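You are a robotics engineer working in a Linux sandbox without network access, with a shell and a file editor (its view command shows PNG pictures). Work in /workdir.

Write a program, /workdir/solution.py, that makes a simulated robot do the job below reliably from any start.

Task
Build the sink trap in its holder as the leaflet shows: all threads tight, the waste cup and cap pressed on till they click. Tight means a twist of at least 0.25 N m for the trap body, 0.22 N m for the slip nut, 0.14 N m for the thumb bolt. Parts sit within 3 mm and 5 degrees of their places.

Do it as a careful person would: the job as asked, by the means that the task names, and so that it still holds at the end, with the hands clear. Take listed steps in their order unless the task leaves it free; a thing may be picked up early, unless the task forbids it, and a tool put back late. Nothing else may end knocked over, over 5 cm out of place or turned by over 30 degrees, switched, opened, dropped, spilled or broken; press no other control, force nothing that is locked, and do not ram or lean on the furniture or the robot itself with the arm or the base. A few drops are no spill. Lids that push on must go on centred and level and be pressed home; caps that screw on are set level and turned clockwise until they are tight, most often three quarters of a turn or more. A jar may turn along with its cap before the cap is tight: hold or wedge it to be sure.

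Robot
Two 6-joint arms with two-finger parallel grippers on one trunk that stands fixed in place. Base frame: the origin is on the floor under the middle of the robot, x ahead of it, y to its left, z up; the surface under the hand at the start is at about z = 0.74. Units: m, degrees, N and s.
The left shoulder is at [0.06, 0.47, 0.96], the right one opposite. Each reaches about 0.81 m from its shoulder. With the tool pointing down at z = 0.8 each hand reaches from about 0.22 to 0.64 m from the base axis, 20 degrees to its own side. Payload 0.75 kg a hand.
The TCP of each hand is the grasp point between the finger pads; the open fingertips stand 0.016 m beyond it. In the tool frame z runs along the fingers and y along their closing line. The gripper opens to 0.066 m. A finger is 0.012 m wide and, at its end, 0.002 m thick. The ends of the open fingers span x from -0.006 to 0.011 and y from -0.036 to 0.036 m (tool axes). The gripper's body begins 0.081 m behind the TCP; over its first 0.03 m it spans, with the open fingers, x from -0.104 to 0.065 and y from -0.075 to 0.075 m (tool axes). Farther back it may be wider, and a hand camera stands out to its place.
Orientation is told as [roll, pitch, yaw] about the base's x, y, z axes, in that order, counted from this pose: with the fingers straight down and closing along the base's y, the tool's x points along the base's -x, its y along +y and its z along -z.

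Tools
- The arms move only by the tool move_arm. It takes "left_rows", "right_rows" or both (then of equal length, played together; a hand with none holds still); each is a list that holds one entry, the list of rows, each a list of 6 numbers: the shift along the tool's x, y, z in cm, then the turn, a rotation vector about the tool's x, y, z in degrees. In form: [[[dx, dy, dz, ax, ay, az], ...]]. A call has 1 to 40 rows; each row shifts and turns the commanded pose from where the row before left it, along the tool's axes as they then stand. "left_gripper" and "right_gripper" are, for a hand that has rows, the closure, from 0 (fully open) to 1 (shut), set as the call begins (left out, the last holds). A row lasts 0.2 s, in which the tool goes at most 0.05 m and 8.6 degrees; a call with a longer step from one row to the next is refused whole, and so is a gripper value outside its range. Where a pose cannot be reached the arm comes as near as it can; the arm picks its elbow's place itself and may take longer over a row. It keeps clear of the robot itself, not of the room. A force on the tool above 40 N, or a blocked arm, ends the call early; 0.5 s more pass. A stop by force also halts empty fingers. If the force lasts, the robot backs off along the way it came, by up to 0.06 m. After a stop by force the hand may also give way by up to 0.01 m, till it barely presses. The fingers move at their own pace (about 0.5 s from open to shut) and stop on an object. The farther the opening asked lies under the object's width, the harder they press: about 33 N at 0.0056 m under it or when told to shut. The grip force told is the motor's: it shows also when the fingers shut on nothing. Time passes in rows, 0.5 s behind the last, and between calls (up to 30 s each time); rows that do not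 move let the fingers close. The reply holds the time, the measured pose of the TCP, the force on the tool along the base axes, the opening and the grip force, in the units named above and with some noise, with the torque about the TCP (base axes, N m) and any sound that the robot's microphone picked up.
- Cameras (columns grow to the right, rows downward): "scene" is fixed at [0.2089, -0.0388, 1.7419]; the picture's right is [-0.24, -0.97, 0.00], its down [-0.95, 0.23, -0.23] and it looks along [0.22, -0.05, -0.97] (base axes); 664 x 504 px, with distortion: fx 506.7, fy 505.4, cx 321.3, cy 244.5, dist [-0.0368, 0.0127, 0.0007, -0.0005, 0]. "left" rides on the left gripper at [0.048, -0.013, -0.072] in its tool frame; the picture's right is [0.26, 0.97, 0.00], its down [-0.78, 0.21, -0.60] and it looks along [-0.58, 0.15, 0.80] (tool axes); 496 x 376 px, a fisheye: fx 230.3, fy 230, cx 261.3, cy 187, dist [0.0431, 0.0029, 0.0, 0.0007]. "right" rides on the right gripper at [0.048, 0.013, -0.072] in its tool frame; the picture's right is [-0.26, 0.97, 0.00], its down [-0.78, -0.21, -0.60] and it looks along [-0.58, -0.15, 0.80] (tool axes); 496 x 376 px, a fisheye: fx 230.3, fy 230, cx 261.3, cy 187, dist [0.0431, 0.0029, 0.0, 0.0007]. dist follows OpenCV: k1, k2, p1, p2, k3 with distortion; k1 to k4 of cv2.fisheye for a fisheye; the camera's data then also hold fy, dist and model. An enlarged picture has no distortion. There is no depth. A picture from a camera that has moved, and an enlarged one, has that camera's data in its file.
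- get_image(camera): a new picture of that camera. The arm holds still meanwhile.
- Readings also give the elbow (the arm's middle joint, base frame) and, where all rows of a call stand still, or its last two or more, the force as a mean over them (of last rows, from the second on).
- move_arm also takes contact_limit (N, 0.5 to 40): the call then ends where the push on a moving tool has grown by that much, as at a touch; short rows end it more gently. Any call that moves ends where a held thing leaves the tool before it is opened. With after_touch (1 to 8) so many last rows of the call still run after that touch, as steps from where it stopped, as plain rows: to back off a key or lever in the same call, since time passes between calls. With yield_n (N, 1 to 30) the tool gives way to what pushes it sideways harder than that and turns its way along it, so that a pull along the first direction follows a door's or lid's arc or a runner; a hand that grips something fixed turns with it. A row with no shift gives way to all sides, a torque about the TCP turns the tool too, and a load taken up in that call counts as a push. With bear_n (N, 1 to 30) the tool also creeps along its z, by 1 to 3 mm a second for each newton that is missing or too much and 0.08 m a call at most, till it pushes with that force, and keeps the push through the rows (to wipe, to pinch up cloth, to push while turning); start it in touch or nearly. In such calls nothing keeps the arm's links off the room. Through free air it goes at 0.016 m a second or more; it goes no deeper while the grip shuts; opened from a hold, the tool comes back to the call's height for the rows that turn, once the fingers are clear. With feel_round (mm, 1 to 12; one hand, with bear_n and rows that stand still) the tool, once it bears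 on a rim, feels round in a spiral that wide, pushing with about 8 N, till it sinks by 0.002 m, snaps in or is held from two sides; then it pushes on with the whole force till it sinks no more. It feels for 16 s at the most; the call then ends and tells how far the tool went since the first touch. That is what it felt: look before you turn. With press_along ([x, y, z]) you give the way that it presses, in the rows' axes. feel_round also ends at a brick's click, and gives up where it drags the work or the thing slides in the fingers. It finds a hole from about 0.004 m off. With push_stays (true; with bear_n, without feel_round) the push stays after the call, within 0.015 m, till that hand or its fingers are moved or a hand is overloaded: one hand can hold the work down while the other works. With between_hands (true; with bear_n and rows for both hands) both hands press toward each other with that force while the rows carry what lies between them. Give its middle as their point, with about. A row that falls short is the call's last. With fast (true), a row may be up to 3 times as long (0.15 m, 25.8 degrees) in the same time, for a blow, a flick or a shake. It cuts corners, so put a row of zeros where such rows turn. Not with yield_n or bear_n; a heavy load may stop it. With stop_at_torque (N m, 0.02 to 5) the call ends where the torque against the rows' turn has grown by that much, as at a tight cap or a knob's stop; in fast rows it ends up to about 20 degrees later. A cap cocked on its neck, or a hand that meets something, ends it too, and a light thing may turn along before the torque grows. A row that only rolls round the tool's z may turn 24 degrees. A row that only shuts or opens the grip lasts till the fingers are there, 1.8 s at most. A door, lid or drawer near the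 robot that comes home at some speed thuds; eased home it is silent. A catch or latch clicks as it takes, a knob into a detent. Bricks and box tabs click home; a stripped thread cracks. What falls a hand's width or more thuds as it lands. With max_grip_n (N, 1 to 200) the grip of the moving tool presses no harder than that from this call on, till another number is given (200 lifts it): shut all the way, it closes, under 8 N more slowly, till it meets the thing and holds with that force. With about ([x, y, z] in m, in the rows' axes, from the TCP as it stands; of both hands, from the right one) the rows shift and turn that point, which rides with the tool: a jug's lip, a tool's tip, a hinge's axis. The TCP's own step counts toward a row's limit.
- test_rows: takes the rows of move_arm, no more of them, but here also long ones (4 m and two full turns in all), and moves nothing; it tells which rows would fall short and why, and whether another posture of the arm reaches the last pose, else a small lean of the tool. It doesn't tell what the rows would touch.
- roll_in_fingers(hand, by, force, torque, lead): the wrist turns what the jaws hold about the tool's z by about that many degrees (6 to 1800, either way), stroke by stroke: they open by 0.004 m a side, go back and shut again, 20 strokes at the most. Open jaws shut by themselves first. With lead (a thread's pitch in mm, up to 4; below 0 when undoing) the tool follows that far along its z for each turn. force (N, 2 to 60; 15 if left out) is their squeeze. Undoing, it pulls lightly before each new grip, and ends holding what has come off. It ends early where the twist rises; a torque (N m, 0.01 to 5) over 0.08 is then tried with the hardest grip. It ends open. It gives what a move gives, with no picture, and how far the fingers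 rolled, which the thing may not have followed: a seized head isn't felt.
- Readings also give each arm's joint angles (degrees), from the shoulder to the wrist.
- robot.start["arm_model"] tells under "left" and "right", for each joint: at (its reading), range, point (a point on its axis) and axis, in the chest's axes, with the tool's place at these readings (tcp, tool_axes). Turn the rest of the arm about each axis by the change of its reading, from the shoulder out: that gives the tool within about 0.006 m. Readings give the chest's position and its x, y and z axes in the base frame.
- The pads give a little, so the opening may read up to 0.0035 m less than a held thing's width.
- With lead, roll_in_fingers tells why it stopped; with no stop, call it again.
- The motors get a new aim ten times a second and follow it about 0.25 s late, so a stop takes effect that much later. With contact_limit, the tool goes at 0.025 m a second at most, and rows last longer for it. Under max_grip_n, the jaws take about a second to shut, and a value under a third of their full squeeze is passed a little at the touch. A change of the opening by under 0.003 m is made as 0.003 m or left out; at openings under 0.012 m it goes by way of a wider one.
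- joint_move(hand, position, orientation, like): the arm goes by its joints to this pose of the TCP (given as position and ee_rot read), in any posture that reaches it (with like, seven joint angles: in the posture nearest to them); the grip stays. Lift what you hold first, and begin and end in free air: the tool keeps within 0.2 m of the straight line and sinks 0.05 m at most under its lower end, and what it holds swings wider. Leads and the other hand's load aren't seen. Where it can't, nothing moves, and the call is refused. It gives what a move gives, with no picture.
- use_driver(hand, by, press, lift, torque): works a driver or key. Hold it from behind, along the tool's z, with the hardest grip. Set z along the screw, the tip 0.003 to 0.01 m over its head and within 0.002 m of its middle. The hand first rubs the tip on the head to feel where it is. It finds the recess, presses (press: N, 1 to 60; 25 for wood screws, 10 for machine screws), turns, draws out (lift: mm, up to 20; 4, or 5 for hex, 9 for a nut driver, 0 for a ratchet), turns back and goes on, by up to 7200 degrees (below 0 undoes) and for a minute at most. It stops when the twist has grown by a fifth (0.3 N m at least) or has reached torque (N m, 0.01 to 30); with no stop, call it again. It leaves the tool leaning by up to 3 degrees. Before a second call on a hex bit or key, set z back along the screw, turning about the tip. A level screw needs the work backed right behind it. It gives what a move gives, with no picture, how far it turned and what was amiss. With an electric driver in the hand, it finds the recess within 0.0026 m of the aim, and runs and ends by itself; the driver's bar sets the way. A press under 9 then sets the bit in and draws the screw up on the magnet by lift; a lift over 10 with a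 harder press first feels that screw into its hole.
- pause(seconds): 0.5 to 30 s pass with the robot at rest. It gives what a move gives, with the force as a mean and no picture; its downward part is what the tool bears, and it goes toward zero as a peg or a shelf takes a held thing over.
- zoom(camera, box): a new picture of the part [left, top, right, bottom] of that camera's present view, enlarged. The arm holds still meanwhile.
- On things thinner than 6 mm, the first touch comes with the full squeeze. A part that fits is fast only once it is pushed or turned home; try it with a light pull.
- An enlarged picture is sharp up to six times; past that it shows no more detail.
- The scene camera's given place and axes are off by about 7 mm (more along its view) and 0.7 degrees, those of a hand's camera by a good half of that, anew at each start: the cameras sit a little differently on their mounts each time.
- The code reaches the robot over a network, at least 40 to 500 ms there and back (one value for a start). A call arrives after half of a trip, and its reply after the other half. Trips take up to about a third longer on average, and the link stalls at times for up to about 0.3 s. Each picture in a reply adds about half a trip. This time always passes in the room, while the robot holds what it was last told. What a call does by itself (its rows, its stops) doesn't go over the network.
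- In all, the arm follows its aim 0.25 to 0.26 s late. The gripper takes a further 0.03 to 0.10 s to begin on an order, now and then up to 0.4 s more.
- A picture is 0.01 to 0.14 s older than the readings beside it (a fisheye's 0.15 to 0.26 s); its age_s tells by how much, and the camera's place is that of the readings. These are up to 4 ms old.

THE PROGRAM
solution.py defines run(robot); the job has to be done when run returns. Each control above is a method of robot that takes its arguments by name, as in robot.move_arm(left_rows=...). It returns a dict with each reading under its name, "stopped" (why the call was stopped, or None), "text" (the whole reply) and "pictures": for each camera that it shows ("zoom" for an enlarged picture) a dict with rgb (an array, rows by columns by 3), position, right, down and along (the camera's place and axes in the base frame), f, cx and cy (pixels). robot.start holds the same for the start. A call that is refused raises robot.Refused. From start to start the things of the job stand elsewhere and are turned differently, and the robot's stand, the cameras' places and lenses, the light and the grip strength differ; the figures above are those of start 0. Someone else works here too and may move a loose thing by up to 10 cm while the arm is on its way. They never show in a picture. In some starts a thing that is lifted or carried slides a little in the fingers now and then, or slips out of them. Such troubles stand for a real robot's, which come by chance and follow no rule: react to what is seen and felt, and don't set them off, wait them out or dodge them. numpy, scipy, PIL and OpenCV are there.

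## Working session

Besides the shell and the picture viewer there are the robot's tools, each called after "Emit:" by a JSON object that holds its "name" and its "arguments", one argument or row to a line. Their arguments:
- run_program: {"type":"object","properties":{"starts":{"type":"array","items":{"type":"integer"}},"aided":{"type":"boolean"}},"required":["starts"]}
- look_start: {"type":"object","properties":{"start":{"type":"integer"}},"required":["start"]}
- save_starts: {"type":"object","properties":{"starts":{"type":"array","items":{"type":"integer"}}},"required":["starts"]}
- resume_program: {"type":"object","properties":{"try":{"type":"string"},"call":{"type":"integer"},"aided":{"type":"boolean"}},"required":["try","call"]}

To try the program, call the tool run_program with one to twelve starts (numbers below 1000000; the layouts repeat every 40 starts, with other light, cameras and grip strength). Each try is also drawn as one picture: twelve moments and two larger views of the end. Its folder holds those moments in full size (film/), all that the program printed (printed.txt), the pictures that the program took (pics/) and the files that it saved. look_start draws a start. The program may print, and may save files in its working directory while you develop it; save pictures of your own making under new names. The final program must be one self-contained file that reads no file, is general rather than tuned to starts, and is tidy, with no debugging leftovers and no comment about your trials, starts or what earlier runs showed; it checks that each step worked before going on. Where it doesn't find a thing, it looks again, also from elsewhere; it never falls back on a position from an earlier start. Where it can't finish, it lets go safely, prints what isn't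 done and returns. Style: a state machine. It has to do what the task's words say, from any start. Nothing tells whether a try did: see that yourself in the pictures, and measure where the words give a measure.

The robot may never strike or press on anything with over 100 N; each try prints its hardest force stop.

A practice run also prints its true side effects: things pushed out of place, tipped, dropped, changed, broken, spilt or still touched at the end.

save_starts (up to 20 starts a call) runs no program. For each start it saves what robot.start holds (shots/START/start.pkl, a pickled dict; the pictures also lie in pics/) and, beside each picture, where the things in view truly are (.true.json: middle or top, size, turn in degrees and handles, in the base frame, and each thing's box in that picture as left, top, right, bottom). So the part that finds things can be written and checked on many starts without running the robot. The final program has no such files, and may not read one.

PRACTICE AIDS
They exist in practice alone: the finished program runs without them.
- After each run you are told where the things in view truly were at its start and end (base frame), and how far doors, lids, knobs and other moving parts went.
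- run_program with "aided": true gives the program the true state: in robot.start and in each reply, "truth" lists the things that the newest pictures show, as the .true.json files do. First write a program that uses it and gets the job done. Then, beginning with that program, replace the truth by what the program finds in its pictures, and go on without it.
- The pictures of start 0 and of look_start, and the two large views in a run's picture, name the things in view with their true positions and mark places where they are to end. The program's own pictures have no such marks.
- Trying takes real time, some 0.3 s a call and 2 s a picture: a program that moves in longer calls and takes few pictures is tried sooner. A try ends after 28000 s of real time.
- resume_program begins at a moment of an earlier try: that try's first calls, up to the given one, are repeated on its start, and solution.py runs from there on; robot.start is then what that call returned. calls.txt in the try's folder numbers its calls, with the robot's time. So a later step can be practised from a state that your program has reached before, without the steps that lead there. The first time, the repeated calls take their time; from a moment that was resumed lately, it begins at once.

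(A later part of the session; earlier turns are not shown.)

```bash
cd /workdir && sed -n 1001,1420p solution.py
```

```text
        count = int(max(norm(twist[3:]) / step, norm(twist[:3]) / (4 * DEG))) + 1
        self.follow(self.solve(np.array([twisted(start, twist * (k + 1) / count) for k in range(count)])), **options)

    def miss(self, goal):
        """How far the pad or the load's foot is off; height counts half, and a turn counts at a finger's length."""
        point = self.load.pose[:3, 3] if self.load else PAD
        offset = apply(self.tool, point) - apply(goal, point)
        return max(norm(offset * (1, 1, 0.5)), norm(twist_between(self.tool, goal)[:3]) * 0.06)

    def settle(self, goal, tolerance, tries=5, **options):
        """Repeats a move until the sticking joints have come close enough."""
        for _ in range(tries):
            if self.miss(goal) < tolerance:
                break
            self.glide(goal, **options)

    def squeeze(self, opening, force=200, rows=4):
        self.send([self.aim] * rows, opening=opening, force=force)

    def push_down(self, force, rows=3):
        """Presses straight down with about this force and keeps pressing."""
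        aim = self.aim_for(self.joints) + self.give_for(self.joints, np.r_[0, 0, 0, -force * UP])
        self.send([*np.linspace(self.aim, aim, 4)[1:], *[aim] * rows])

    def let_go(self, opening):
        """Takes the push off and opens the fingers."""
        self.send([self.aim_for(self.joints)] * 3, opening=opening, force=200)


# ------------------------------------------------------------------------------------------- parts

FROM_THE_TOP = (8, 20, 28, 36, 44, 52, 60, 68)  # angles between the fingers and the part's axis
FROM_THE_SIDE = (80, 90, 100)
FROM_THE_FOOT = (112, 124, 136, 148)


@dataclass(frozen=True)
class Grip:
    """The pad's height on the part's axis, the width that the fingers read there, and how they may come."""
    height: float
    width: float
    pitches: tuple = FROM_THE_TOP
    aside: float = 0.0

    @property
    def opening(self):
        return min((self.width + (14 if self.aside else 18)) * MM, FULL_OPENING)

    def holds(self, width):
        return abs(width - self.width * MM) < min(3.5, 0.7 * self.width) * MM

    def tool(self, heading, pitch, flip=0.0):
        """The tool's pose in the part's frame."""
        return rz(heading) @ shift(0, self.aside * MM, self.height * MM) @ hand_pose(0.0, pitch, flip)


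@dataclass(eq=False)
class Part:
    """One step of the leaflet. Heights are those of the part's foot above the board."""
    name: str
    shape: Shape
    colour: str
    joining: str  # set down, dropped over a neck, pressed or screwed
    mouth: float  # where it first meets the trap on its way down
    entry: float  # how far down it goes without force
    seat: float  # where it ends
    grips: tuple
    sides: int = 0  # in how many turns about its axis it is alike; 0 if round
    reversible: bool = False  # whether it looks the same upside down
    lying: tuple = ()  # the rolls at which it can lie on its side
    stands: bool = True
    most_tilt: float = 7.0  # that it may seem to have in the trap
    sliding_lead: float = 0.0  # the evidence that it takes to believe that it slid, if little of it shows in the hand
    toppled: tuple = ()  # the height of its middle and its lean where it can fall over within the trap
    turns: float = 0.0
    tight: float = 0.0  # N m
    steadied: bool = False  # whether the other hand must keep the part below from turning along
    poke: Grip = None  # how the fingers push it home, or a ring to the middle, without holding it

    @property
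    def height(self):
        return self.shape.bounds[1][2]

    def middle(self, pose):
        return pose @ shift(z=self.height / 2)

    def sits_right(self, pose, level):
        """For its pose on the trap's axis. A thin ring may hang on its way, since the next part takes it down."""
        x, y, z = apply(pose, self.height * UP) - self.height * UP
        highest = max(level + (4 if self.turns else 2.5) * MM, (self.mouth - 2) * MM if self.height < 10 * MM else 0)
        return np.hypot(x, y) < (5 if self.turns else 3) * MM and tilt_of(pose) < self.most_tilt * DEG and z < highest

    def rivals(self, pose):
        """Nearby poses that a fit may have missed: spun if the part is not round, leaning if it is flat."""
        if self.sides:
            steps = np.arange(7, 180 / self.sides, 7) * DEG
            return pose @ rz(np.c_[steps, -steps].ravel())
        ways = circle(6 if self.height < 18 * MM else 0)
        return self.middle(pose) @ rz(ways) @ ry(4 * DEG) @ rz(-ways) @ shift(z=-self.height / 2)

    def toppled_poses(self, axis):
        height, lean = self.toppled
        return axis @ rz(circle(18)) @ shift(3 * MM, 0, height * MM) @ ry(lean * DEG) @ shift(z=-self.height / 2)

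    def alike(self, pose):
        """The poses that are as good as this one."""
        return pose @ rz(circle(self.sides or 24))


WALL_GRIPS = (Grip(6, 2.4, aside=26.5), Grip(6, 2.4, aside=-26.5))
STEPS = (
    Part("sediment cup", SEDIMENT_CUP, "pale", "set", 28, 10, 10,
         (Grip(52.2, 47), Grip(30, 55, FROM_THE_SIDE + FROM_THE_FOOT)), sides=4),
    Part("lower sealing ring", SEALING_RING, "black", "drop", 66, 67, 54, WALL_GRIPS,
         reversible=True, poke=Grip(8, 56)),
    Part("trap body", TRAP_BODY, "pale", "screw", 66, 66, 58.5,
         (Grip(64.2, 38.5), Grip(5, 55.5, FROM_THE_SIDE + FROM_THE_FOOT)), sides=1,
         lying=(77, -77), turns=3.01, tight=0.25),
    Part("dip tube", DIP_TUBE, "pale", "set", 126, 91, 91,
         (Grip(82, 31), Grip(47.5, 31, FROM_THE_SIDE)), reversible=True, lying=(0,)),
    Part("red washer", RED_WASHER, "red", "set", 186, 126, 126, (Grip(7.5, 39),), reversible=True),
    Part("slip nut", SLIP_NUT, "pale", "screw", 186, 125, 117,
         (Grip(12.7, 47.6), Grip(7.3, 47.6, FROM_THE_FOOT)), turns=3.05, tight=0.22),
    Part("waste cup", WASTE_CUP, "pale", "press", 186, 175, 171.5,
         (Grip(30.7, 55.3), Grip(26, 55.3, FROM_THE_SIDE + FROM_THE_FOOT)), poke=Grip(44, 46.5)),
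    Part("upper sealing ring", SEALING_RING, "black", "drop", 212.5, 213.5, 209.4, WALL_GRIPS,
         reversible=True, most_tilt=1.8, poke=Grip(-1, 56)),
    Part("waste strainer", STRAINER, "pale", "set", 212.5, 199, 199, (Grip(17.7, 58),), most_tilt=1.8),
    Part("thumb bolt", THUMB_BOLT, "gold", "screw", 203, 194, 189.2,
         (Grip(36.7, 18.5), Grip(26, 18.5, FROM_THE_SIDE + FROM_THE_FOOT)),
         lying=(0,), stands=False, sliding_lead=7, toppled=(215, 54), turns=4.75, tight=0.14, steadied=True),
    Part("waste cap", WASTE_CAP, "pale", "press", 231, 224, 222, (Grip(9.2, 41),), poke=Grip(19.5, 8)),
)
PARTS = {part.name: part for part in STEPS}


class World:
    """Where the board, the holder, the parts that are in the trap and the loose ones are believed to be."""

    def __init__(self):
        self.board = Thing("board", BOARD, np.eye(4))
        self.holder = Thing("holder", HOLDER, np.eye(4))
        self.leaflet = Thing("leaflet", LEAFLET, np.eye(4))
        self.trap = []
        self.levels = {}  # the height above the board of each part in the trap
        self.loose, self.last_loose = {}, {}
        self.scene_mending = None  # the motion from the scene camera's told pose to its true one
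        self.steadied = False  # whether a hand holds the trap

    def without(self, gone):
        """The world as it would be without a loose part."""
        world = copy(self)
        world.loose = {name: thing for name, thing in self.loose.items() if name != gone.name}
        return world

    def fittings(self):
        return Thing("fittings", BOARD_FITTINGS, self.board.pose)

    def obstacles(self, but=()):
        things = [Thing("stand", ROBOT_STAND, np.eye(4)), Thing("post", BOLT_POST, self.board.pose @ BOLT_POST_PLACE),
                  self.leaflet, self.holder, *self.trap, *self.loose.values()]
        return [thing for thing in things if thing.name not in [other.name for other in but]]

    def area_round(self, point, reach):
        """The corners of a square in the board's frame."""
        return apply(inverse(self.board.pose), point)[:2] + [(-reach,), (reach,)]

    def top_near(self, point):
        """The height of the highest thing under a hand that is at this point."""
        skins = [apply(thing.pose, thing.shape.skin) for thing in (*self.trap, *self.loose.values())]
        return max(skin[norm((skin - point)[:, :2]) < 50 * MM, 2].max(initial=BOARD_TOP + 10 * MM)
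                   for skin in skins + [point[None] - UP])

    def ground_level(self, points, inset=0.0, fittings=True):
        """The height of what lies under each point: the table, the board, the holder or the board's fittings."""
        level = np.full(len(points), TABLE_TOP)
        for thing in [self.board, self.holder] + [self.fittings()] * fittings:
            x, y, _ = apply(inverse(thing.pose), points).T
            for (x0, x1), (y0, y1), (_, top) in thing.shape.boxes:
                over = (x > x0 + inset) & (x < x1 - inset) & (y > y0 + inset) & (y < y1 - inset)
                level[over] = np.maximum(level[over], BOARD_TOP + top)
        return level

    def rested(self, part, pose, level_within=4):
        """The pose made level if it nearly is, and lowered or raised till the part touches the ground."""
        middle = part.middle(pose)[:3, 3]
        if middle[2] > BOARD_TOP + 58 * MM:
            return pose
        lean = tilt_of(pose) - np.round(tilt_of(pose) / (np.pi / 2)) * np.pi / 2
        if abs(lean) < level_within * DEG:
            pose = twisted(pose, np.r_[unit(np.cross(pose[:3, 2], UP)) * lean, 0, 0, 0], middle)
        skin = apply(pose, part.shape.skin)
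        return raised(pose, (self.ground_level(skin, 0.5 * MM, fittings=part.joining == "drop") - skin[:, 2]).max())

    def axis(self, but=None):
        """The trap's axis at the board's level, as its highest rigid part gives it, turned like the holder."""
        rigid = [thing for thing in self.trap if PARTS[thing.name].height > 10 * MM and thing is not but]
        if not rigid:
            return self.holder.pose
        top = max(rigid, key=lambda thing: self.levels[thing.name] + PARTS[thing.name].height)
        return top.pose @ shift(z=-self.levels[top.name]) @ rz(yaw_of(self.holder.pose) - yaw_of(top.pose))

    def note_loose(self, part, pose):
        self.loose[part.name] = self.last_loose[part.name] = Thing(part.name, part.shape, pose)

    def foot_first(self, part, pose):
        """Of two ends that look alike, the foot is the one nearer to where the part last stood, or to the board."""
        before, ends = self.last_loose.get(part.name, self.board).pose, np.outer((0, part.height), UP)
        poses = [pose] + [pose @ shift(z=part.height) @ rx(np.pi)] * part.reversible
        return min(poses, key=lambda one: norm(apply(one, ends) - apply(before, ends)).sum())

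    def sort_rings(self):
        """Of two loose rings, the left one is to go in first."""
        rings = [thing for thing in self.loose.values() if thing.shape is SEALING_RING]
        if len(rings) == 2:
            right, left = sorted((ring.pose for ring in rings), key=lambda pose: pose[1, 3])
            self.loose["lower sealing ring"].pose, self.loose["upper sealing ring"].pose = left, right

    def put_in_trap(self, part, level, yaw):
        self.take_from_trap(part)
        axis = self.axis()
        self.trap.append(Thing(part.name, part.shape, axis @ shift(z=level) @ rz(yaw - yaw_of(axis))))
        self.levels[part.name] = level

    def take_from_trap(self, part):
        self.trap = [thing for thing in self.trap if thing.name != part.name]

    def in_trap(self, part):
        return next((thing for thing in self.trap if thing.name == part.name), None)

    def straighten(self):
        """Stands the trap upright on its foot, as it does when left alone."""
        if self.trap and not self.steadied:
            foot = np.clip(apply(inverse(self.holder.pose), self.trap[0].pose[:3, 3]), -1.5 * MM, 1.5 * MM)
            x, y, _ = apply(self.holder.pose, foot)
            for thing in self.trap:
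                thing.pose = shift(x, y, BOARD_TOP + self.levels[thing.name]) @ rz(yaw_of(thing.pose))


# ------------------------------------------------------------------------------------------ seeing

WORK_AREA = np.array([(-0.26, -0.40), (0.22, 0.42)])  # corners about the holder's place on the board
SCENE_CAMERA_DOUBT = (0.45, (4.5, 4.5, 9))


def stitched_view(link, corners, resolution=0.6 * MM):
    """Enlarged pictures from the scene camera, joined into one view that covers the corners."""
    plain = View.of(link.robot.start["pictures"]["scene"])
    along = corners.mean(0) - plain.eye
    zoom = np.clip(norm(along) / resolution / plain.focal, 1, 5.5)
    right = unit(np.cross(along, np.cross(corners[1] - corners[0], along)))
    pose = shift(*plain.eye)
    pose[:3, :3] = np.c_[right, np.cross(unit(along), right), unit(along)]
    span = View(plain.rgb, zoom * plain.focal, (0, 0), pose).pixels(corners)
    width, height = np.minimum(np.ptp(span, axis=0), 2200).astype(int)
    view = View(np.zeros((height, width, 3), np.uint8), zoom * plain.focal, -span.min(0), pose)
    wanted = cv2.convexHull(plain.pixels(corners).astype(np.float32))
    first, last = np.maximum(wanted.min((0, 1)), 0), np.minimum(wanted.max((0, 1)), plain.size)
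    size = plain.size / zoom
    counts = np.ceil((last - first) / (0.92 * size)).astype(int)
    deepest = np.zeros((height, width), np.uint8)
    for index in np.ndindex(*counts):
        corner = np.clip(first + (last - first) * (np.array(index) + 0.5) / counts - size / 2, 0, plain.size - size)
        box = corner + size * np.array([(0, 0), (1, 0), (1, 1), (0, 1)])
        if cv2.intersectConvexConvex(wanted, box.astype(np.float32))[0] > 0.02 * size.prod():
            tile = link.zoom("scene", [*box[0], *box[2]])
            warp = partial(cv2.warpPerspective, M=view.projection @ inverse(tile.projection), dsize=(width, height))
            rows, columns = (np.minimum(np.arange(n), np.arange(n)[::-1]) for n in tile.rgb.shape[:2])
            depth = warp(np.minimum(np.minimum.outer(rows, columns), 255).astype(np.uint8))
            view.rgb[depth > deepest] = warp(tile.rgb, flags=cv2.INTER_CUBIC)[depth > deepest]
            deepest = np.maximum(deepest, depth)
    return view


def blue_board(view):
    """The board's rough pose, from the largest blue patch."""
    count, labels, stats, _ = cv2.connectedComponentsWithStats(view.masks["blue"].astype(np.uint8))
    if count < 2:
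        raise Setback("the blue board is not in sight")
    patch = view.on_level(np.argwhere(labels == 1 + stats[1:, cv2.CC_STAT_AREA].argmax())[:, ::-1], BOARD_TOP)
    corners = cv2.boxPoints(cv2.minAreaRect(patch[:, :2].astype(np.float32))).astype(float)
    x, y = min(corners[1] - corners[0], corners[2] - corners[1], key=norm)
    return shift(*corners.mean(0), BOARD_TOP) @ rz(np.arctan(y / x)) @ shift(x=-np.mean(BOARD_OUTLINE[:2]) * MM)


def best_fit(fits, enough, rating=Fit.quality):
    """The best of the fits; they are made one by one until one is good enough."""
    best = None
    for fit in fits:
        if best is None or rating(fit) > rating(best):
            best = fit
        if rating(best) > enough:
            break
    return best


def fit_alone(view, things, blockers, freedoms, starts=((0, 0),), scale=1.0):
    """Fits things in a view whose camera is known: where they are, then by coarse searches from the starts."""
    def fits():
        yield Fit(view, things, blockers, freedoms).refine()
        for start in starts:
            fit = Fit(view, things, blockers, freedoms)
            fit.state[0, 3:5] = start
            fit.hunt(0, rounds=6, spacing=9, scale=scale)
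            yield fit.refine()
    return best_fit(fits(), SURE_FIT)


def grid(xs, ys):
    """All pairs, those nearest to the origin first."""
    pairs = np.stack(np.meshgrid(xs, ys), -1).reshape(-1, 2)
    return pairs[np.argsort(norm(pairs), kind="stable")]


def locate_board(view, world):
    """Fits the board in a scene view. The first such fit also mends the camera's pose, for this view and later ones.

    Each fault of the camera comes with the slide of the board that keeps its middle in place in the picture.
    """
    board, first = world.board, world.scene_mending is None
    mending = np.eye(4) if first else world.scene_mending
    view.pose = mending @ view.pose
    ray = board.pose[:3, 3] - view.eye
    faults = lever(ray) @ Freedom.within([], view.pose, *(SCENE_CAMERA_DOUBT if first else (0.01, 0.1))).root
    slides = np.outer(ray / ray[2], faults[5]) - faults[3:]
    freedoms = [Freedom([board], board.pose[:3, 3], faults + np.vstack([0 * slides, slides])),
                Freedom.within([board], board.pose, (0, 0, 2), (10, 10, 0))]

    def fits():
        for blur in (6, 4, 4, 3, 3, 2, 2, 1):
            fit = Fit(view, [board], [], freedoms)
            for k, scale in ((1, 1.0), (0, 1.5), (1, 0.3)):
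                fit.hunt(k, rounds=5, spacing=20, scale=scale)
            yield fit.refine(blur).refine(blur / 2).refine().refine()

    fit = best_fit(fits(), 1)
    if fit.quality() < FAIR_FIT:
        raise Setback("the board's outline is not clear")
    seen, found = fit.placed(board), shift(*slides @ fit.state[0]) @ fit.placed(board, slice(1, None))
    board.pose, world.scene_mending = found, found @ inverse(seen) @ mending
    view.pose = found @ inverse(seen) @ view.pose


def locate_holder(view, world):
    """Fits the holder, and moves what stands in it along."""
    world.straighten()
    holder = world.holder
    fit = fit_alone(view, [holder], world.trap, [Freedom.within([holder], holder.pose, (0, 0, 2), (4, 4, 0))])
    if fit.quality() < GOOD_FIT:
        anywhere = Freedom.within([holder, *world.trap], holder.pose, (0, 0, 25), (40, 40, 0))
        fit = best_fit([fit, fit_alone(view, [holder], world.trap, [anywhere], grid(*[range(-3, 4)] * 2), 0.6)], 1)
    if fit.quality() < FAIR_FIT:
        raise Setback("the holder is not in sight")
    motion = fit.motion(holder)
    for thing in (holder, *world.trap):
        thing.pose = motion @ thing.pose


def locate_leaflet(view, world):
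    """Fits the leaflet that leans behind the board; unseen, it is taken to be right at the board's edge."""
    world.leaflet.pose = world.board.pose @ LEAFLET_PLACE
    behind = Freedom.within([world.leaflet], shift(*world.leaflet.pose[:3, 3]), (0.3, 1, 8), (25, 25, 1))
    fit = fit_alone(view, [world.leaflet], [], [behind], grid([0], range(-5, 6)), 0.7)
    world.leaflet.pose = fit.placed(world.leaflet) if fit.quality() > FAIR_FIT else shift(-0.03) @ world.leaflet.pose


def rest_turns(part, any_way):
    """The orientations in which a part is usually found, or all in which it can rest."""
    count = 32 if part.height > 60 * MM else 16
    yaws = rz(circle(count))
    turns = list(yaws[:count // part.sides:2] if part.sides else yaws[:1]) if part.stands or any_way else []
    if part.height < 25 * MM and (part.joining != "drop" or any_way):
        turns += list(rz(circle(6)) @ ry(17 * DEG))
    if any_way and not part.reversible:
        turns += [turn @ rx(np.pi) for turn in turns]
    for roll in part.lying or ((0,) if any_way and part.height > 15 * MM else ()):
        for lean in (90, 106, 78) if any_way or part.height > 60 * MM else (90,):
            distinct = count // 2 if part.reversible else count
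            turns += list(yaws[:distinct] @ ry(lean * DEG) @ rz(roll * DEG))
    return grounded(part, turns)


def grounded(part, turns):
    """Poses of the part, turned in these ways, with its middle over the origin and its lowest point at 0."""
    centred = np.array(turns) @ shift(z=-part.height / 2)
    return raised(centred, -apply(centred, part.shape.skin)[..., 2].min(1))


def free_spots(view, world, part, area, blockers):
    """Points on the ground in an area where the view shows edges and the part's colour, and nothing known."""
    pixel = norm(apply(world.board.pose, np.r_[area.mean(0), 0]) - view.eye) / view.focal
    window = int(norm(np.subtract(*part.shape.bounds)) / pixel)
    busy, tinted = (cv2.blur(image.astype(np.float32), (window, window))
                    for image in (view.edge_map[0], view.masks[part.colour]))
    spots = np.mgrid[area[0, 0]:area[1, 0]:4 * pixel, area[0, 1]:area[1, 1]:4 * pixel].reshape(2, -1).T
    spots = apply(world.board.pose, np.c_[spots, np.zeros(len(spots))])
    spots = spots[spots[:, 0] > TABLE_FRONT]
    spots[:, 2] = world.ground_level(spots, fittings=False)
    middles = spots + UP * min(part.height / 2, 25 * MM)
    seen = view.pixels(middles)
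    places = view.index(seen)
    likely = np.flatnonzero(view.shows(seen, window / 4) & (busy.take(places, mode="clip") > 1.2 / window)
                            & (tinted.take(places, mode="clip") > 0.04))
    likely = likely[~hidden(middles[likely], view.eye, blockers)]
    likely = likely[(clearance(spots[likely] + 8 * MM * UP, 0, solids(world)) > 0)
                    & (norm(spots[likely] - world.holder.pose[:3, 3]) > 40 * MM)]
    return spots[likely], pixel


def scan(view, world, part, area, blockers, any_way):
    """Slides the part's outline over an area of the table; gives the likeliest poses, the best first."""
    spots, pixel = free_spots(view, world, part, area, blockers)
    size = max(0.115 * pixel * view.focal, 30 * MM)
    cells = np.floor((spots[:, :2] - spots[:, :2].min(0, initial=1)) / size) @ (1, 1000)
    turns, layer, found = rest_turns(part, any_way), 20 * MM, []
    for cell in np.unique(cells):
        members = spots[cells == cell]
        middle = np.argmin(norm(members - members.mean(0)))
        moves = np.array([view.index(view.pixels(members + (k + 0.5) * layer * UP)) for k in range(6)])
        moves -= moves[:, middle, None]
```

```bash
cd /workdir && sed -n 1421,1800p solution.py
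```

```text
        for turn in turns:
            pose = shift(*members[middle]) @ turn
            points, tangents, _ = outline(view, [Thing(part.name, part.shape, pose)], [], 8 * MM / pixel)
            edges, core = (view.index(view.pixels(p))[:, None] + moves[((p - members[middle]) @ UP / layer).astype(int)]
                           for p in (points, apply(pose, part.shape.core[::2])))
            score = view.closeness(edges, view.normals(points, tangents), 7) - 0.4 * len(points)
            score[view.masks[part.colour].take(core, mode="clip").mean(0) < 0.35] = 0
            for _ in range(2):
                best = score.argmax()
                if score[best] > 0:
                    found.append((score[best], shift(*members[best]) @ turn))
                score[(abs(members - members[best]) < 25 * MM).all(1)] = 0
    return [pose for _, pose in sorted(found, key=lambda entry: -entry[0])]


def fit_loose(view, world, part, pose, blockers):
    """Fits a loose part from a rough pose; gives evidence, quality and pose.

    A level rest is believed sooner than a leaning one, above all where there is no step to lean on.
    """
    thing, found = Thing(part.name, part.shape, pose), [(0.0, 0.0, pose)]
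    for lean, starts, belief in ((8, [(0, 0)], 0.0), (6, [], 0.93), (0.7, [], 1.0)):
        thing.pose = world.rested(part, thing.pose, level_within=4 if lean > 1 else 35)
        fit = fit_alone(view, [thing], blockers, part_freedoms(thing, lean, 2.5), starts)
        thing.pose = fit.placed(thing)
        if fit.quality() < POOR_FIT:
            break
        if lean > 1 and np.ptp(world.ground_level(apply(thing.pose, part.shape.skin))) < MM:
            belief *= 0.8
        if shows_colour(view, part, thing.pose, blockers):
            found.append((belief * fit.evidence(), min(fit.quality(), fit.weakest() + 0.1), thing.pose))
    return max(found, key=itemgetter(0))


def shows_colour(view, part, pose, blockers):
    """Whether most of the part is in sight, and has its colour there."""
    core = apply(pose, part.shape.core)
    seen = core[view.shows(view.pixels(core)) & ~hidden(core, view.eye, blockers)]
    return len(seen) > 0.4 * len(core) and view.masks[part.colour].take(view.index(view.pixels(seen))).mean() > 0.45


def part_freedoms(thing, lean, slide, rise=None):
    """A part may lean, turn, slide and rise a little (degrees and millimetres), and spin about its own axis."""
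    middle = PARTS[thing.name].middle(thing.pose)
    return [Freedom.within([thing], shift(*middle[:3, 3]), (lean, lean, 7), (slide, slide, rise or 0.6 + lean / 10)),
            Freedom.within([thing], middle, (0, 0, 6), 0)]


def solids(world):
    """The known parts, as far as they keep another one from being there or from being seen."""
    return [Thing(thing.name, thing.shape.filled, thing.pose) for thing in (*world.loose.values(), *world.trap)]


def is_new(view, world, part, pose):
    """Whether a part in this pose would be neither within nor behind the known ones."""
    core = apply(pose, part.shape.core)
    return np.mean(clearance(core, 0, solids(world)) < 0) < 0.2 and hidden(core, view.eye, solids(world)).mean() < 0.55


def may_be_drawn(view, world, part, pose):
    """Whether a part in this pose would show against the leaflet, whose drawings can pass for it."""
    return hidden(2 * apply(pose, part.shape.core) - view.eye, view.eye, [world.leaflet]).mean() > 0.3


def forget_moved(view, world):
    """Forgets the loose parts that are gone from their places, as far as these are in sight."""
    standing = [world.holder, *world.trap]
    for name, thing in list(world.loose.items()):
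        in_sight = hidden(apply(thing.pose, thing.shape.core), view.eye, standing).mean() < 0.3
        if in_sight and fit_loose(view, world, PARTS[name], thing.pose, standing)[1] < GOOD_FIT:
            del world.loose[name]


def find_part(view, world, part, area, blockers, any_way):
    """The quality and the pose of the best fit of a part in an area, apart from all that is known.

    A place gets more tries where the fits so far are neither poor nor sure.
    """
    blockers = [world.leaflet, world.holder, *blockers, *solids(world)]
    tried, best = [], (0.0, 0.0, None)
    for pose in scan(view, world, part, area, blockers, any_way):
        middle = part.middle(pose)[:3, 3]
        if any_way and may_be_drawn(view, world, part, pose):
            continue
        here = [quality for other, quality in tried if norm(middle - other) < 20 * MM]
        if len(here) < 2 + 2 * any_way + 3 * (FAIR_FIT < max(here, default=0) < SURE_FIT):
            found = fit_loose(view, world, part, pose, blockers)
            tried.append((middle, found[1]))
            if found[0] > best[0] and is_new(view, world, part, found[2]):
                best = found
        if len(tried) == 15 + 6 * any_way or (len(tried) > 3 and best[1] > SURE_FIT):
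            break
    return best[1:]


def find_parts(view, world, parts, area, blockers=()):
    """Notes the parts that a view shows as loose. The clearest fits have the first choice of a place.

    The cap has the last choice, since its plain outline also fits the necks of other parts.
    """
    first = [part for part in parts if part.shape is not WASTE_CAP and len(parts) > 1]
    rounds = ((first, False, SURE_FIT), (first, False, 0.7), (parts, False, 0.7), (parts, True, 0.7))
    for wanted, any_way, bar in rounds:
        missing = [part for part in wanted if part.name not in world.loose]
        found = [(*find_part(view, world, part, area, blockers, any_way), part) for part in missing]
        for quality, pose, part in sorted(found, key=itemgetter(0), reverse=True):
            if quality > bar and is_new(view, world, part, pose):
                world.note_loose(part, world.foot_first(part, pose))


def clearance(points, radii, things, enough=40 * MM):
    """For each ball (or point) the gap to the nearest of the things; wider gaps count as `enough`."""
    flat, radii = points.reshape(-1, 3), np.broadcast_to(radii, points.shape[:-1]).ravel()
    gaps = np.full(len(flat), enough)
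    for thing in things:
        local, (low, high) = apply(inverse(thing.pose), flat), thing.shape.bounds
        x, y, z = np.maximum(low - local, local - high).T
        near = np.flatnonzero(np.maximum(np.maximum(x, y), z) - radii < gaps)
        gaps[near] = np.minimum(gaps[near], thing.shape.distance(local[near]) - radii[near])
    return gaps.reshape(points.shape[:-1])




# ----------------------------------------------------------------------------- the hand's own view

def look(view, arm, other_arm, world, focus=None, doubt=()):
    """Finds the hand camera against the board and all on it, and fits the focus within its doubt.

    Gives the fit, which tells how well each thing showed.
    """
    world.straighten()
    slopes, camera_doubt = arm.camera_doubt()
    standing = [world.holder, *world.trap]
    loose = [thing for thing in world.loose.values() if thing is focus or view.shows(view.pixels(thing.pose[:3, 3]))]
    things = [world.board, *standing, *loose]
    blockers = [arm.gripper(), other_arm.gripper()] + ([arm.carried()] if arm.load else [])
    freedoms = [Freedom(things, view.eye, np.linalg.cholesky(camera_doubt)),
                Freedom.within(standing, world.holder.pose, (0, 0, 0.3), (0.5, 0.5, 0))]
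    for swaying, play in ((world.trap, 0.7), (world.trap[3:], 0.2)):
        if swaying:
            freedoms.append(Freedom.within(swaying, swaying[0].pose, (0.4, 0.4, 2), (play, play, 0.3)))
    freedoms += [part_freedoms(thing, 3, 2.5)[0] for thing in loose if thing is not focus]
    if focus:
        freedoms += part_freedoms(focus, *doubt)

    def fits():
        for scale in (1.0, 1.0, 1.6, 2.5):
            fit = Fit(view, things, blockers, freedoms)
            fit.hunt(0, scale=scale)
            if focus:
                fit.hunt(len(freedoms) - 2, rounds=5, spacing=8, scale=scale)
            yield fit.refine()

    fit = best_fit(fits(), GOOD_FIT, lambda one: (one.quality() + one.quality([focus] if focus else None)) / 2)
    if max(fit.quality(), fit.quality([thing for thing in things if thing is not focus])) < FAIR_FIT:
        if len(fit.owners) < 60 and not focus:
            return fit
        arm.lose_bearings()
        raise Setback(f"the {arm.side} hand's camera does not see what it should")
    root = freedoms[0].root
    camera = inverse(fit.motion(world.board)) @ view.pose
    arm.correct(camera, root @ fit.spread[:6, :6] @ root.T, slopes, camera_doubt)
    view.pose = arm.tool @ arm.mount
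    found = [focus] if fit.quality([focus]) > FAIR_FIT else []
    for thing, pose in [(thing, fit.placed(thing, slice(1, None))) for thing in standing + found]:
        thing.pose = pose
    for thing in found:
        rivals, others = PARTS[thing.name].rivals(thing.pose), [one for one in standing + loose if one is not thing]
        thing.pose = best_rival(view, thing, rivals, blockers + others, (1, 0.7), lead=2.9 + 0.36 * len(rivals))
    arm.has_bearings = True
    return fit


def best_rival(view, thing, rivals, blockers, play, lead):
    """The thing's pose, or the best of its rivals if that one leads by more evidence than chance would give it."""
    guesses = [Thing(thing.name, thing.shape, pose) for pose in (thing.pose, *rivals)]
    fits = [Fit(view, [guess], blockers, part_freedoms(guess, *play)).refine() for guess in guesses]
    best = np.argmax([fit.evidence() - lead * (k > 0) for k, fit in enumerate(fits)])
    return fits[best].placed(guesses[best]) if best else thing.pose


def fit_afresh(view, world, thing, quality, blockers):
    """Seeks a loose thing round its place as if it were unknown, and keeps a clearly better fit. Gives the quality."""
    part = PARTS[thing.name]
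    near = world.area_round(part.middle(thing.pose)[:3, 3], 15 * MM)
    fresh_quality, pose = find_part(view, world.without(thing), part, near, blockers, any_way=False)
    if fresh_quality < quality + 0.06:
        return quality
    thing.pose = world.foot_first(part, pose)
    return fresh_quality


def fit_load(view, arm, world, lead=0.0):
    """Finds how the part sits in the fingers, in which it may have slid or swung. Gives the fit's quality.

    With a lead, a new pose has to have that much more evidence than the old one.
    """
    carried, blockers = arm.carried(), [arm.gripper(), *world.trap]
    spin = part_freedoms(carried, 0, 0)[1]

    def fits():
        for scale in (1, 2, 2, 4, 4):
            play = Freedom.within([carried], arm.tool @ shift(*PAD), (2, 4 * scale, 2), (1.5 * scale, 1, 1.5 * scale))
            fit = Fit(view, [carried], blockers, [play, spin])
            fit.hunt(0, rounds=4 + scale, spacing=7)
            yield fit.refine()

    def rating(fit):
        return fit.quality() - 0.005 * norm((fit.placed(carried) - carried.pose)[:3, 3]) / MM

    fit = best_fit(fits(), SURE_FIT, rating)
    if lead:
        unmoved = Fit(view, [carried], blockers, [spin]).refine()
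        fit = fit if fit.evidence() > unmoved.evidence() + lead else unmoved
    if fit.quality() > FAIR_FIT:
        arm.load.pose = inverse(arm.tool) @ fit.placed(carried)
    return fit.quality()


# ---------------------------------------------------------------------------------------- planning

STAND_OFF = 62 * MM
STEEPEST = 72 * DEG  # the most that a hand leans when it picks or places
LEEWAY = 3 * MM  # by which a part may sit deeper in the fingers than planned
STAGING_COST = 6.0  # of putting a part down to take it anew, in units of strain
SHARED_REACH = (0.38, 0.0)  # where both hands get at a thing most easily
OUTLET_TO_THE_FRONT = np.pi + 7.5 * DEG  # how the trap body starts on its thread to end as the leaflet shows


@dataclass
class Pick:
    """How to take a part, and where to put it down if it does not go straight into the trap."""
    part: Part
    arm: Arm
    grip: Grip
    pose: np.ndarray  # of the part, among those that look alike
    tool: np.ndarray
    rest: np.ndarray


@dataclass
class Sweep:
    """How a hand holds a part in the trap, and over which headings it can turn it clockwise."""
    arm: Arm
    pitch: float
    flip: float
    start: float
    span: float
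    cost: float


@cache
def grasps(part, grip):
    """The tool's poses in the part's frame, without those that differ only by the part's symmetry."""
    headings = circle(24)[:24 // part.sides] if part.sides else [0.0]
    return np.array([grip.tool(heading, pitch * DEG, flip)
                     for heading, pitch, flip in product(headings, grip.pitches, (0, np.pi))])


class Planner:
    """Chooses arms, grasps and paths by what they cost in strain and in closeness to other things."""

    def __init__(self, world, arms):
        self.world, self.arms = world, arms

    def crowding(self, centres, radii, near=(), others=(), margin=5 * MM):
        """The cost of coming close to things, infinite at a touch. Fingers may come near some of them."""
        ground = self.world.ground_level(centres.reshape(-1, 3)).reshape(centres.shape[:-1])
        close = np.minimum(centres[..., 2] - radii - ground, clearance(centres, radii, near))
        apart = clearance(centres, radii, [*self.world.obstacles(but=near), *others], 4 * margin + 20 * MM)
        room = (np.minimum(apart, close + 5 * MM) / (margin + 0.4 * radii)).min(-1)
        touch = (np.minimum(apart, close) < 0.3 * radii - 0.5 * MM).any(-1)
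        return np.where(touch, np.inf, 6 * np.maximum(1 - room, 0) ** 2)

    def costs(self, arm, tools, stand_offs, width, near=(), others=(), steepest=STEEPEST, margin=5 * MM):
        """The cost of bringing the tool to each pose from its stand-off; infinite where that cannot be."""
        pitch = np.pi - tilt_of(tools)
        costs, upright = np.full(pitch.shape, np.inf), pitch < steepest
        joints, before = arm.solve(tools[upright]), arm.solve(stand_offs[upright])
        effort = strain(joints) + strain(before) / 2 + ((pitch[upright] / steepest - 0.45) / 0.36) ** 2
        usable = (effort < 20) & (abs(joints - before).max(-1) < 60 * DEG)
        effort[usable] += self.crowding(*arm.balls(joints[usable], width), near, others, margin)
        usable &= effort < 20
        effort[usable] += self.crowding(*arm.balls(before[usable], width), (), others, margin + 12 * MM) / 2
        costs[upright] = np.where(usable, effort, np.inf)
        return costs

    # Taking parts and bringing them in

    def resting_costs(self, arm, part, pose, tools, width):
        """For tool poses that hold the part where it rests outside the trap."""
        near = [Thing(part.name, part.shape, pose), *self.world.trap]
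        return self.costs(arm, tools, backed(tools, STAND_OFF), width, near)

    def entering_costs(self, arm, part, held, width, leeway=0.0):
        """The part's spins on the trap's axis, and the cost of each with each way (columns) to hold it."""
        spins = circle(4) if part.sides == 4 else circle(24) + OUTLET_TO_THE_FRONT
        tools = (self.world.axis() @ shift(z=part.entry * MM + leeway) @ rz(spins))[:, None] @ held
        near = [*self.world.trap, Thing(part.name, part.shape, shift(z=-1))]
        costs = self.costs(arm, tools, raised(tools, (part.mouth + 30 - part.entry) * MM), width, near)
        costs += 1.5 * (tools[..., 2, 0] > 0)  # a camera on the high side sees little under the part
        if part.turns:
            costs = 0.6 * costs + 0.2 * (np.roll(costs, 1, 0) + np.roll(costs, 2, 0))
        if part.sides == 1:
            costs[1:] += 3 * STAGING_COST
        return spins, costs

    def rests(self, part, away_from=()):
        """Poses in which the part can be put down: for each way to turn it, a few level spots with room around."""
        world, rests = self.world, []
        spots = apply(world.board.pose, np.c_[grid(range(-8, 4), range(-18, 19)) * 0.02, np.zeros(444)])
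        for point in away_from:
            spots = spots[norm(spots - point) > 0.16]
        spots[:, 2] = world.ground_level(spots, fittings=False)
        others = [world.fittings(), *world.obstacles(but=[part])]
        turns = list(rz(circle(4 if part.sides == 1 else 1))) if part.stands else []
        for roll in part.lying:
            turns += list(rz(circle(8)) @ ry(np.pi / 2) @ rz(roll * DEG))
        for turn in grounded(part, turns):
            skin = apply(turn, part.shape.skin[::7])
            footprint = spots[:, None] + skin + 10 * MM * unit(skin * (1, 1, 0))
            levels = world.ground_level(footprint.reshape(-1, 3)).reshape(len(spots), -1)
            room = clearance(spots[:, None] + skin, 0, others, 60 * MM).min(1)
            merit = room - 0.2 * norm(spots[:, :2] - SHARED_REACH)
            merit[(np.ptp(levels, axis=1) > MM) | (room < 15 * MM)] = -np.inf
            for _ in range(6):
                if np.isfinite(merit.max()):
                    rests.append(shift(*spots[merit.argmax()]) @ turn)
                    merit[norm(spots - spots[merit.argmax()]) < 0.1] = -np.inf
        return rests

    def put_down(self, arm, part, wanted):
        """Where the arm can let go of its load: in the wanted rest, else in any, else a little above one."""
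        def cheapest(rest):
            poses = part.alike(rest)
            tools = poses @ inverse(arm.load.pose)
            costs = self.costs(arm, tools, backed(tools, STAND_OFF), arm.width + 16 * MM, self.world.trap)
            return costs.min(), poses[costs.argmin()]

        choices = [] if wanted is None else list(product([[wanted]], (0, LEEWAY)))
        for rests, height in choices + list(product([self.rests(part)], LEEWAY * np.array([0, 1, 3, 7]))):
            cost, pose = min([(np.inf, None)] + [cheapest(raised(rest, height)) for rest in rests], key=itemgetter(0))
            if np.isfinite(cost):
                return pose
        raise Setback("there is no place to put it down")

    def cost_of(self, pick, tool):
        """What a pick costs with the tool in this pose, now that the part has been seen from nearby."""
        part, pose = pick.part, self.world.loose[pick.part.name].pose
        cost = self.resting_costs(pick.arm, part, pose, tool[None], pick.grip.opening)[0]
        if pick.rest is None:
            cost += self.entering_costs(pick.arm, part, inverse(pose) @ tool[None], pick.grip.width * MM)[1].min()
        return cost

    def pick(self, part, restlessness=0.0, stagings=0, away_from=()):
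        """The cheapest way to take a loose part and get it into the trap, or None; restlessness varies the choice.

        With points to get it away from, the part has to be put down on the way.
        """
        hands = list(product(self.arms, part.grips))
        ways = [(arm, grip, held) for arm, grip in hands for held in grasps(part, grip)]

        def holding(pose):
            return np.hstack([self.resting_costs(arm, part, pose, part.alike(pose)[:, None] @ grasps(part, grip),
                                                 grip.opening) for arm, grip in hands])

        pose = self.world.loose[part.name].pose
        taking = holding(pose)
        taking += restlessness * RANDOM.random(taking.shape)
        if not np.isfinite(taking.min()):
            return None
        entering = np.hstack([self.entering_costs(arm, part, grasps(part, grip), grip.width * MM)[1].min(0)
                              for arm, grip in hands])
        ahead, next_rests = entering + (np.inf if away_from else 0), [None] * len(ways)
        detour = STAGING_COST * (1 + stagings)
        rests = self.rests(part, away_from) if (taking + ahead).min() > detour + 1 else []
        resting = np.array([holding(rest).min(0) for rest in rests])
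        for _ in range(2 if rests else 0):
            staged = detour + resting + (resting + np.minimum(entering, ahead)).min(1)[:, None]
```

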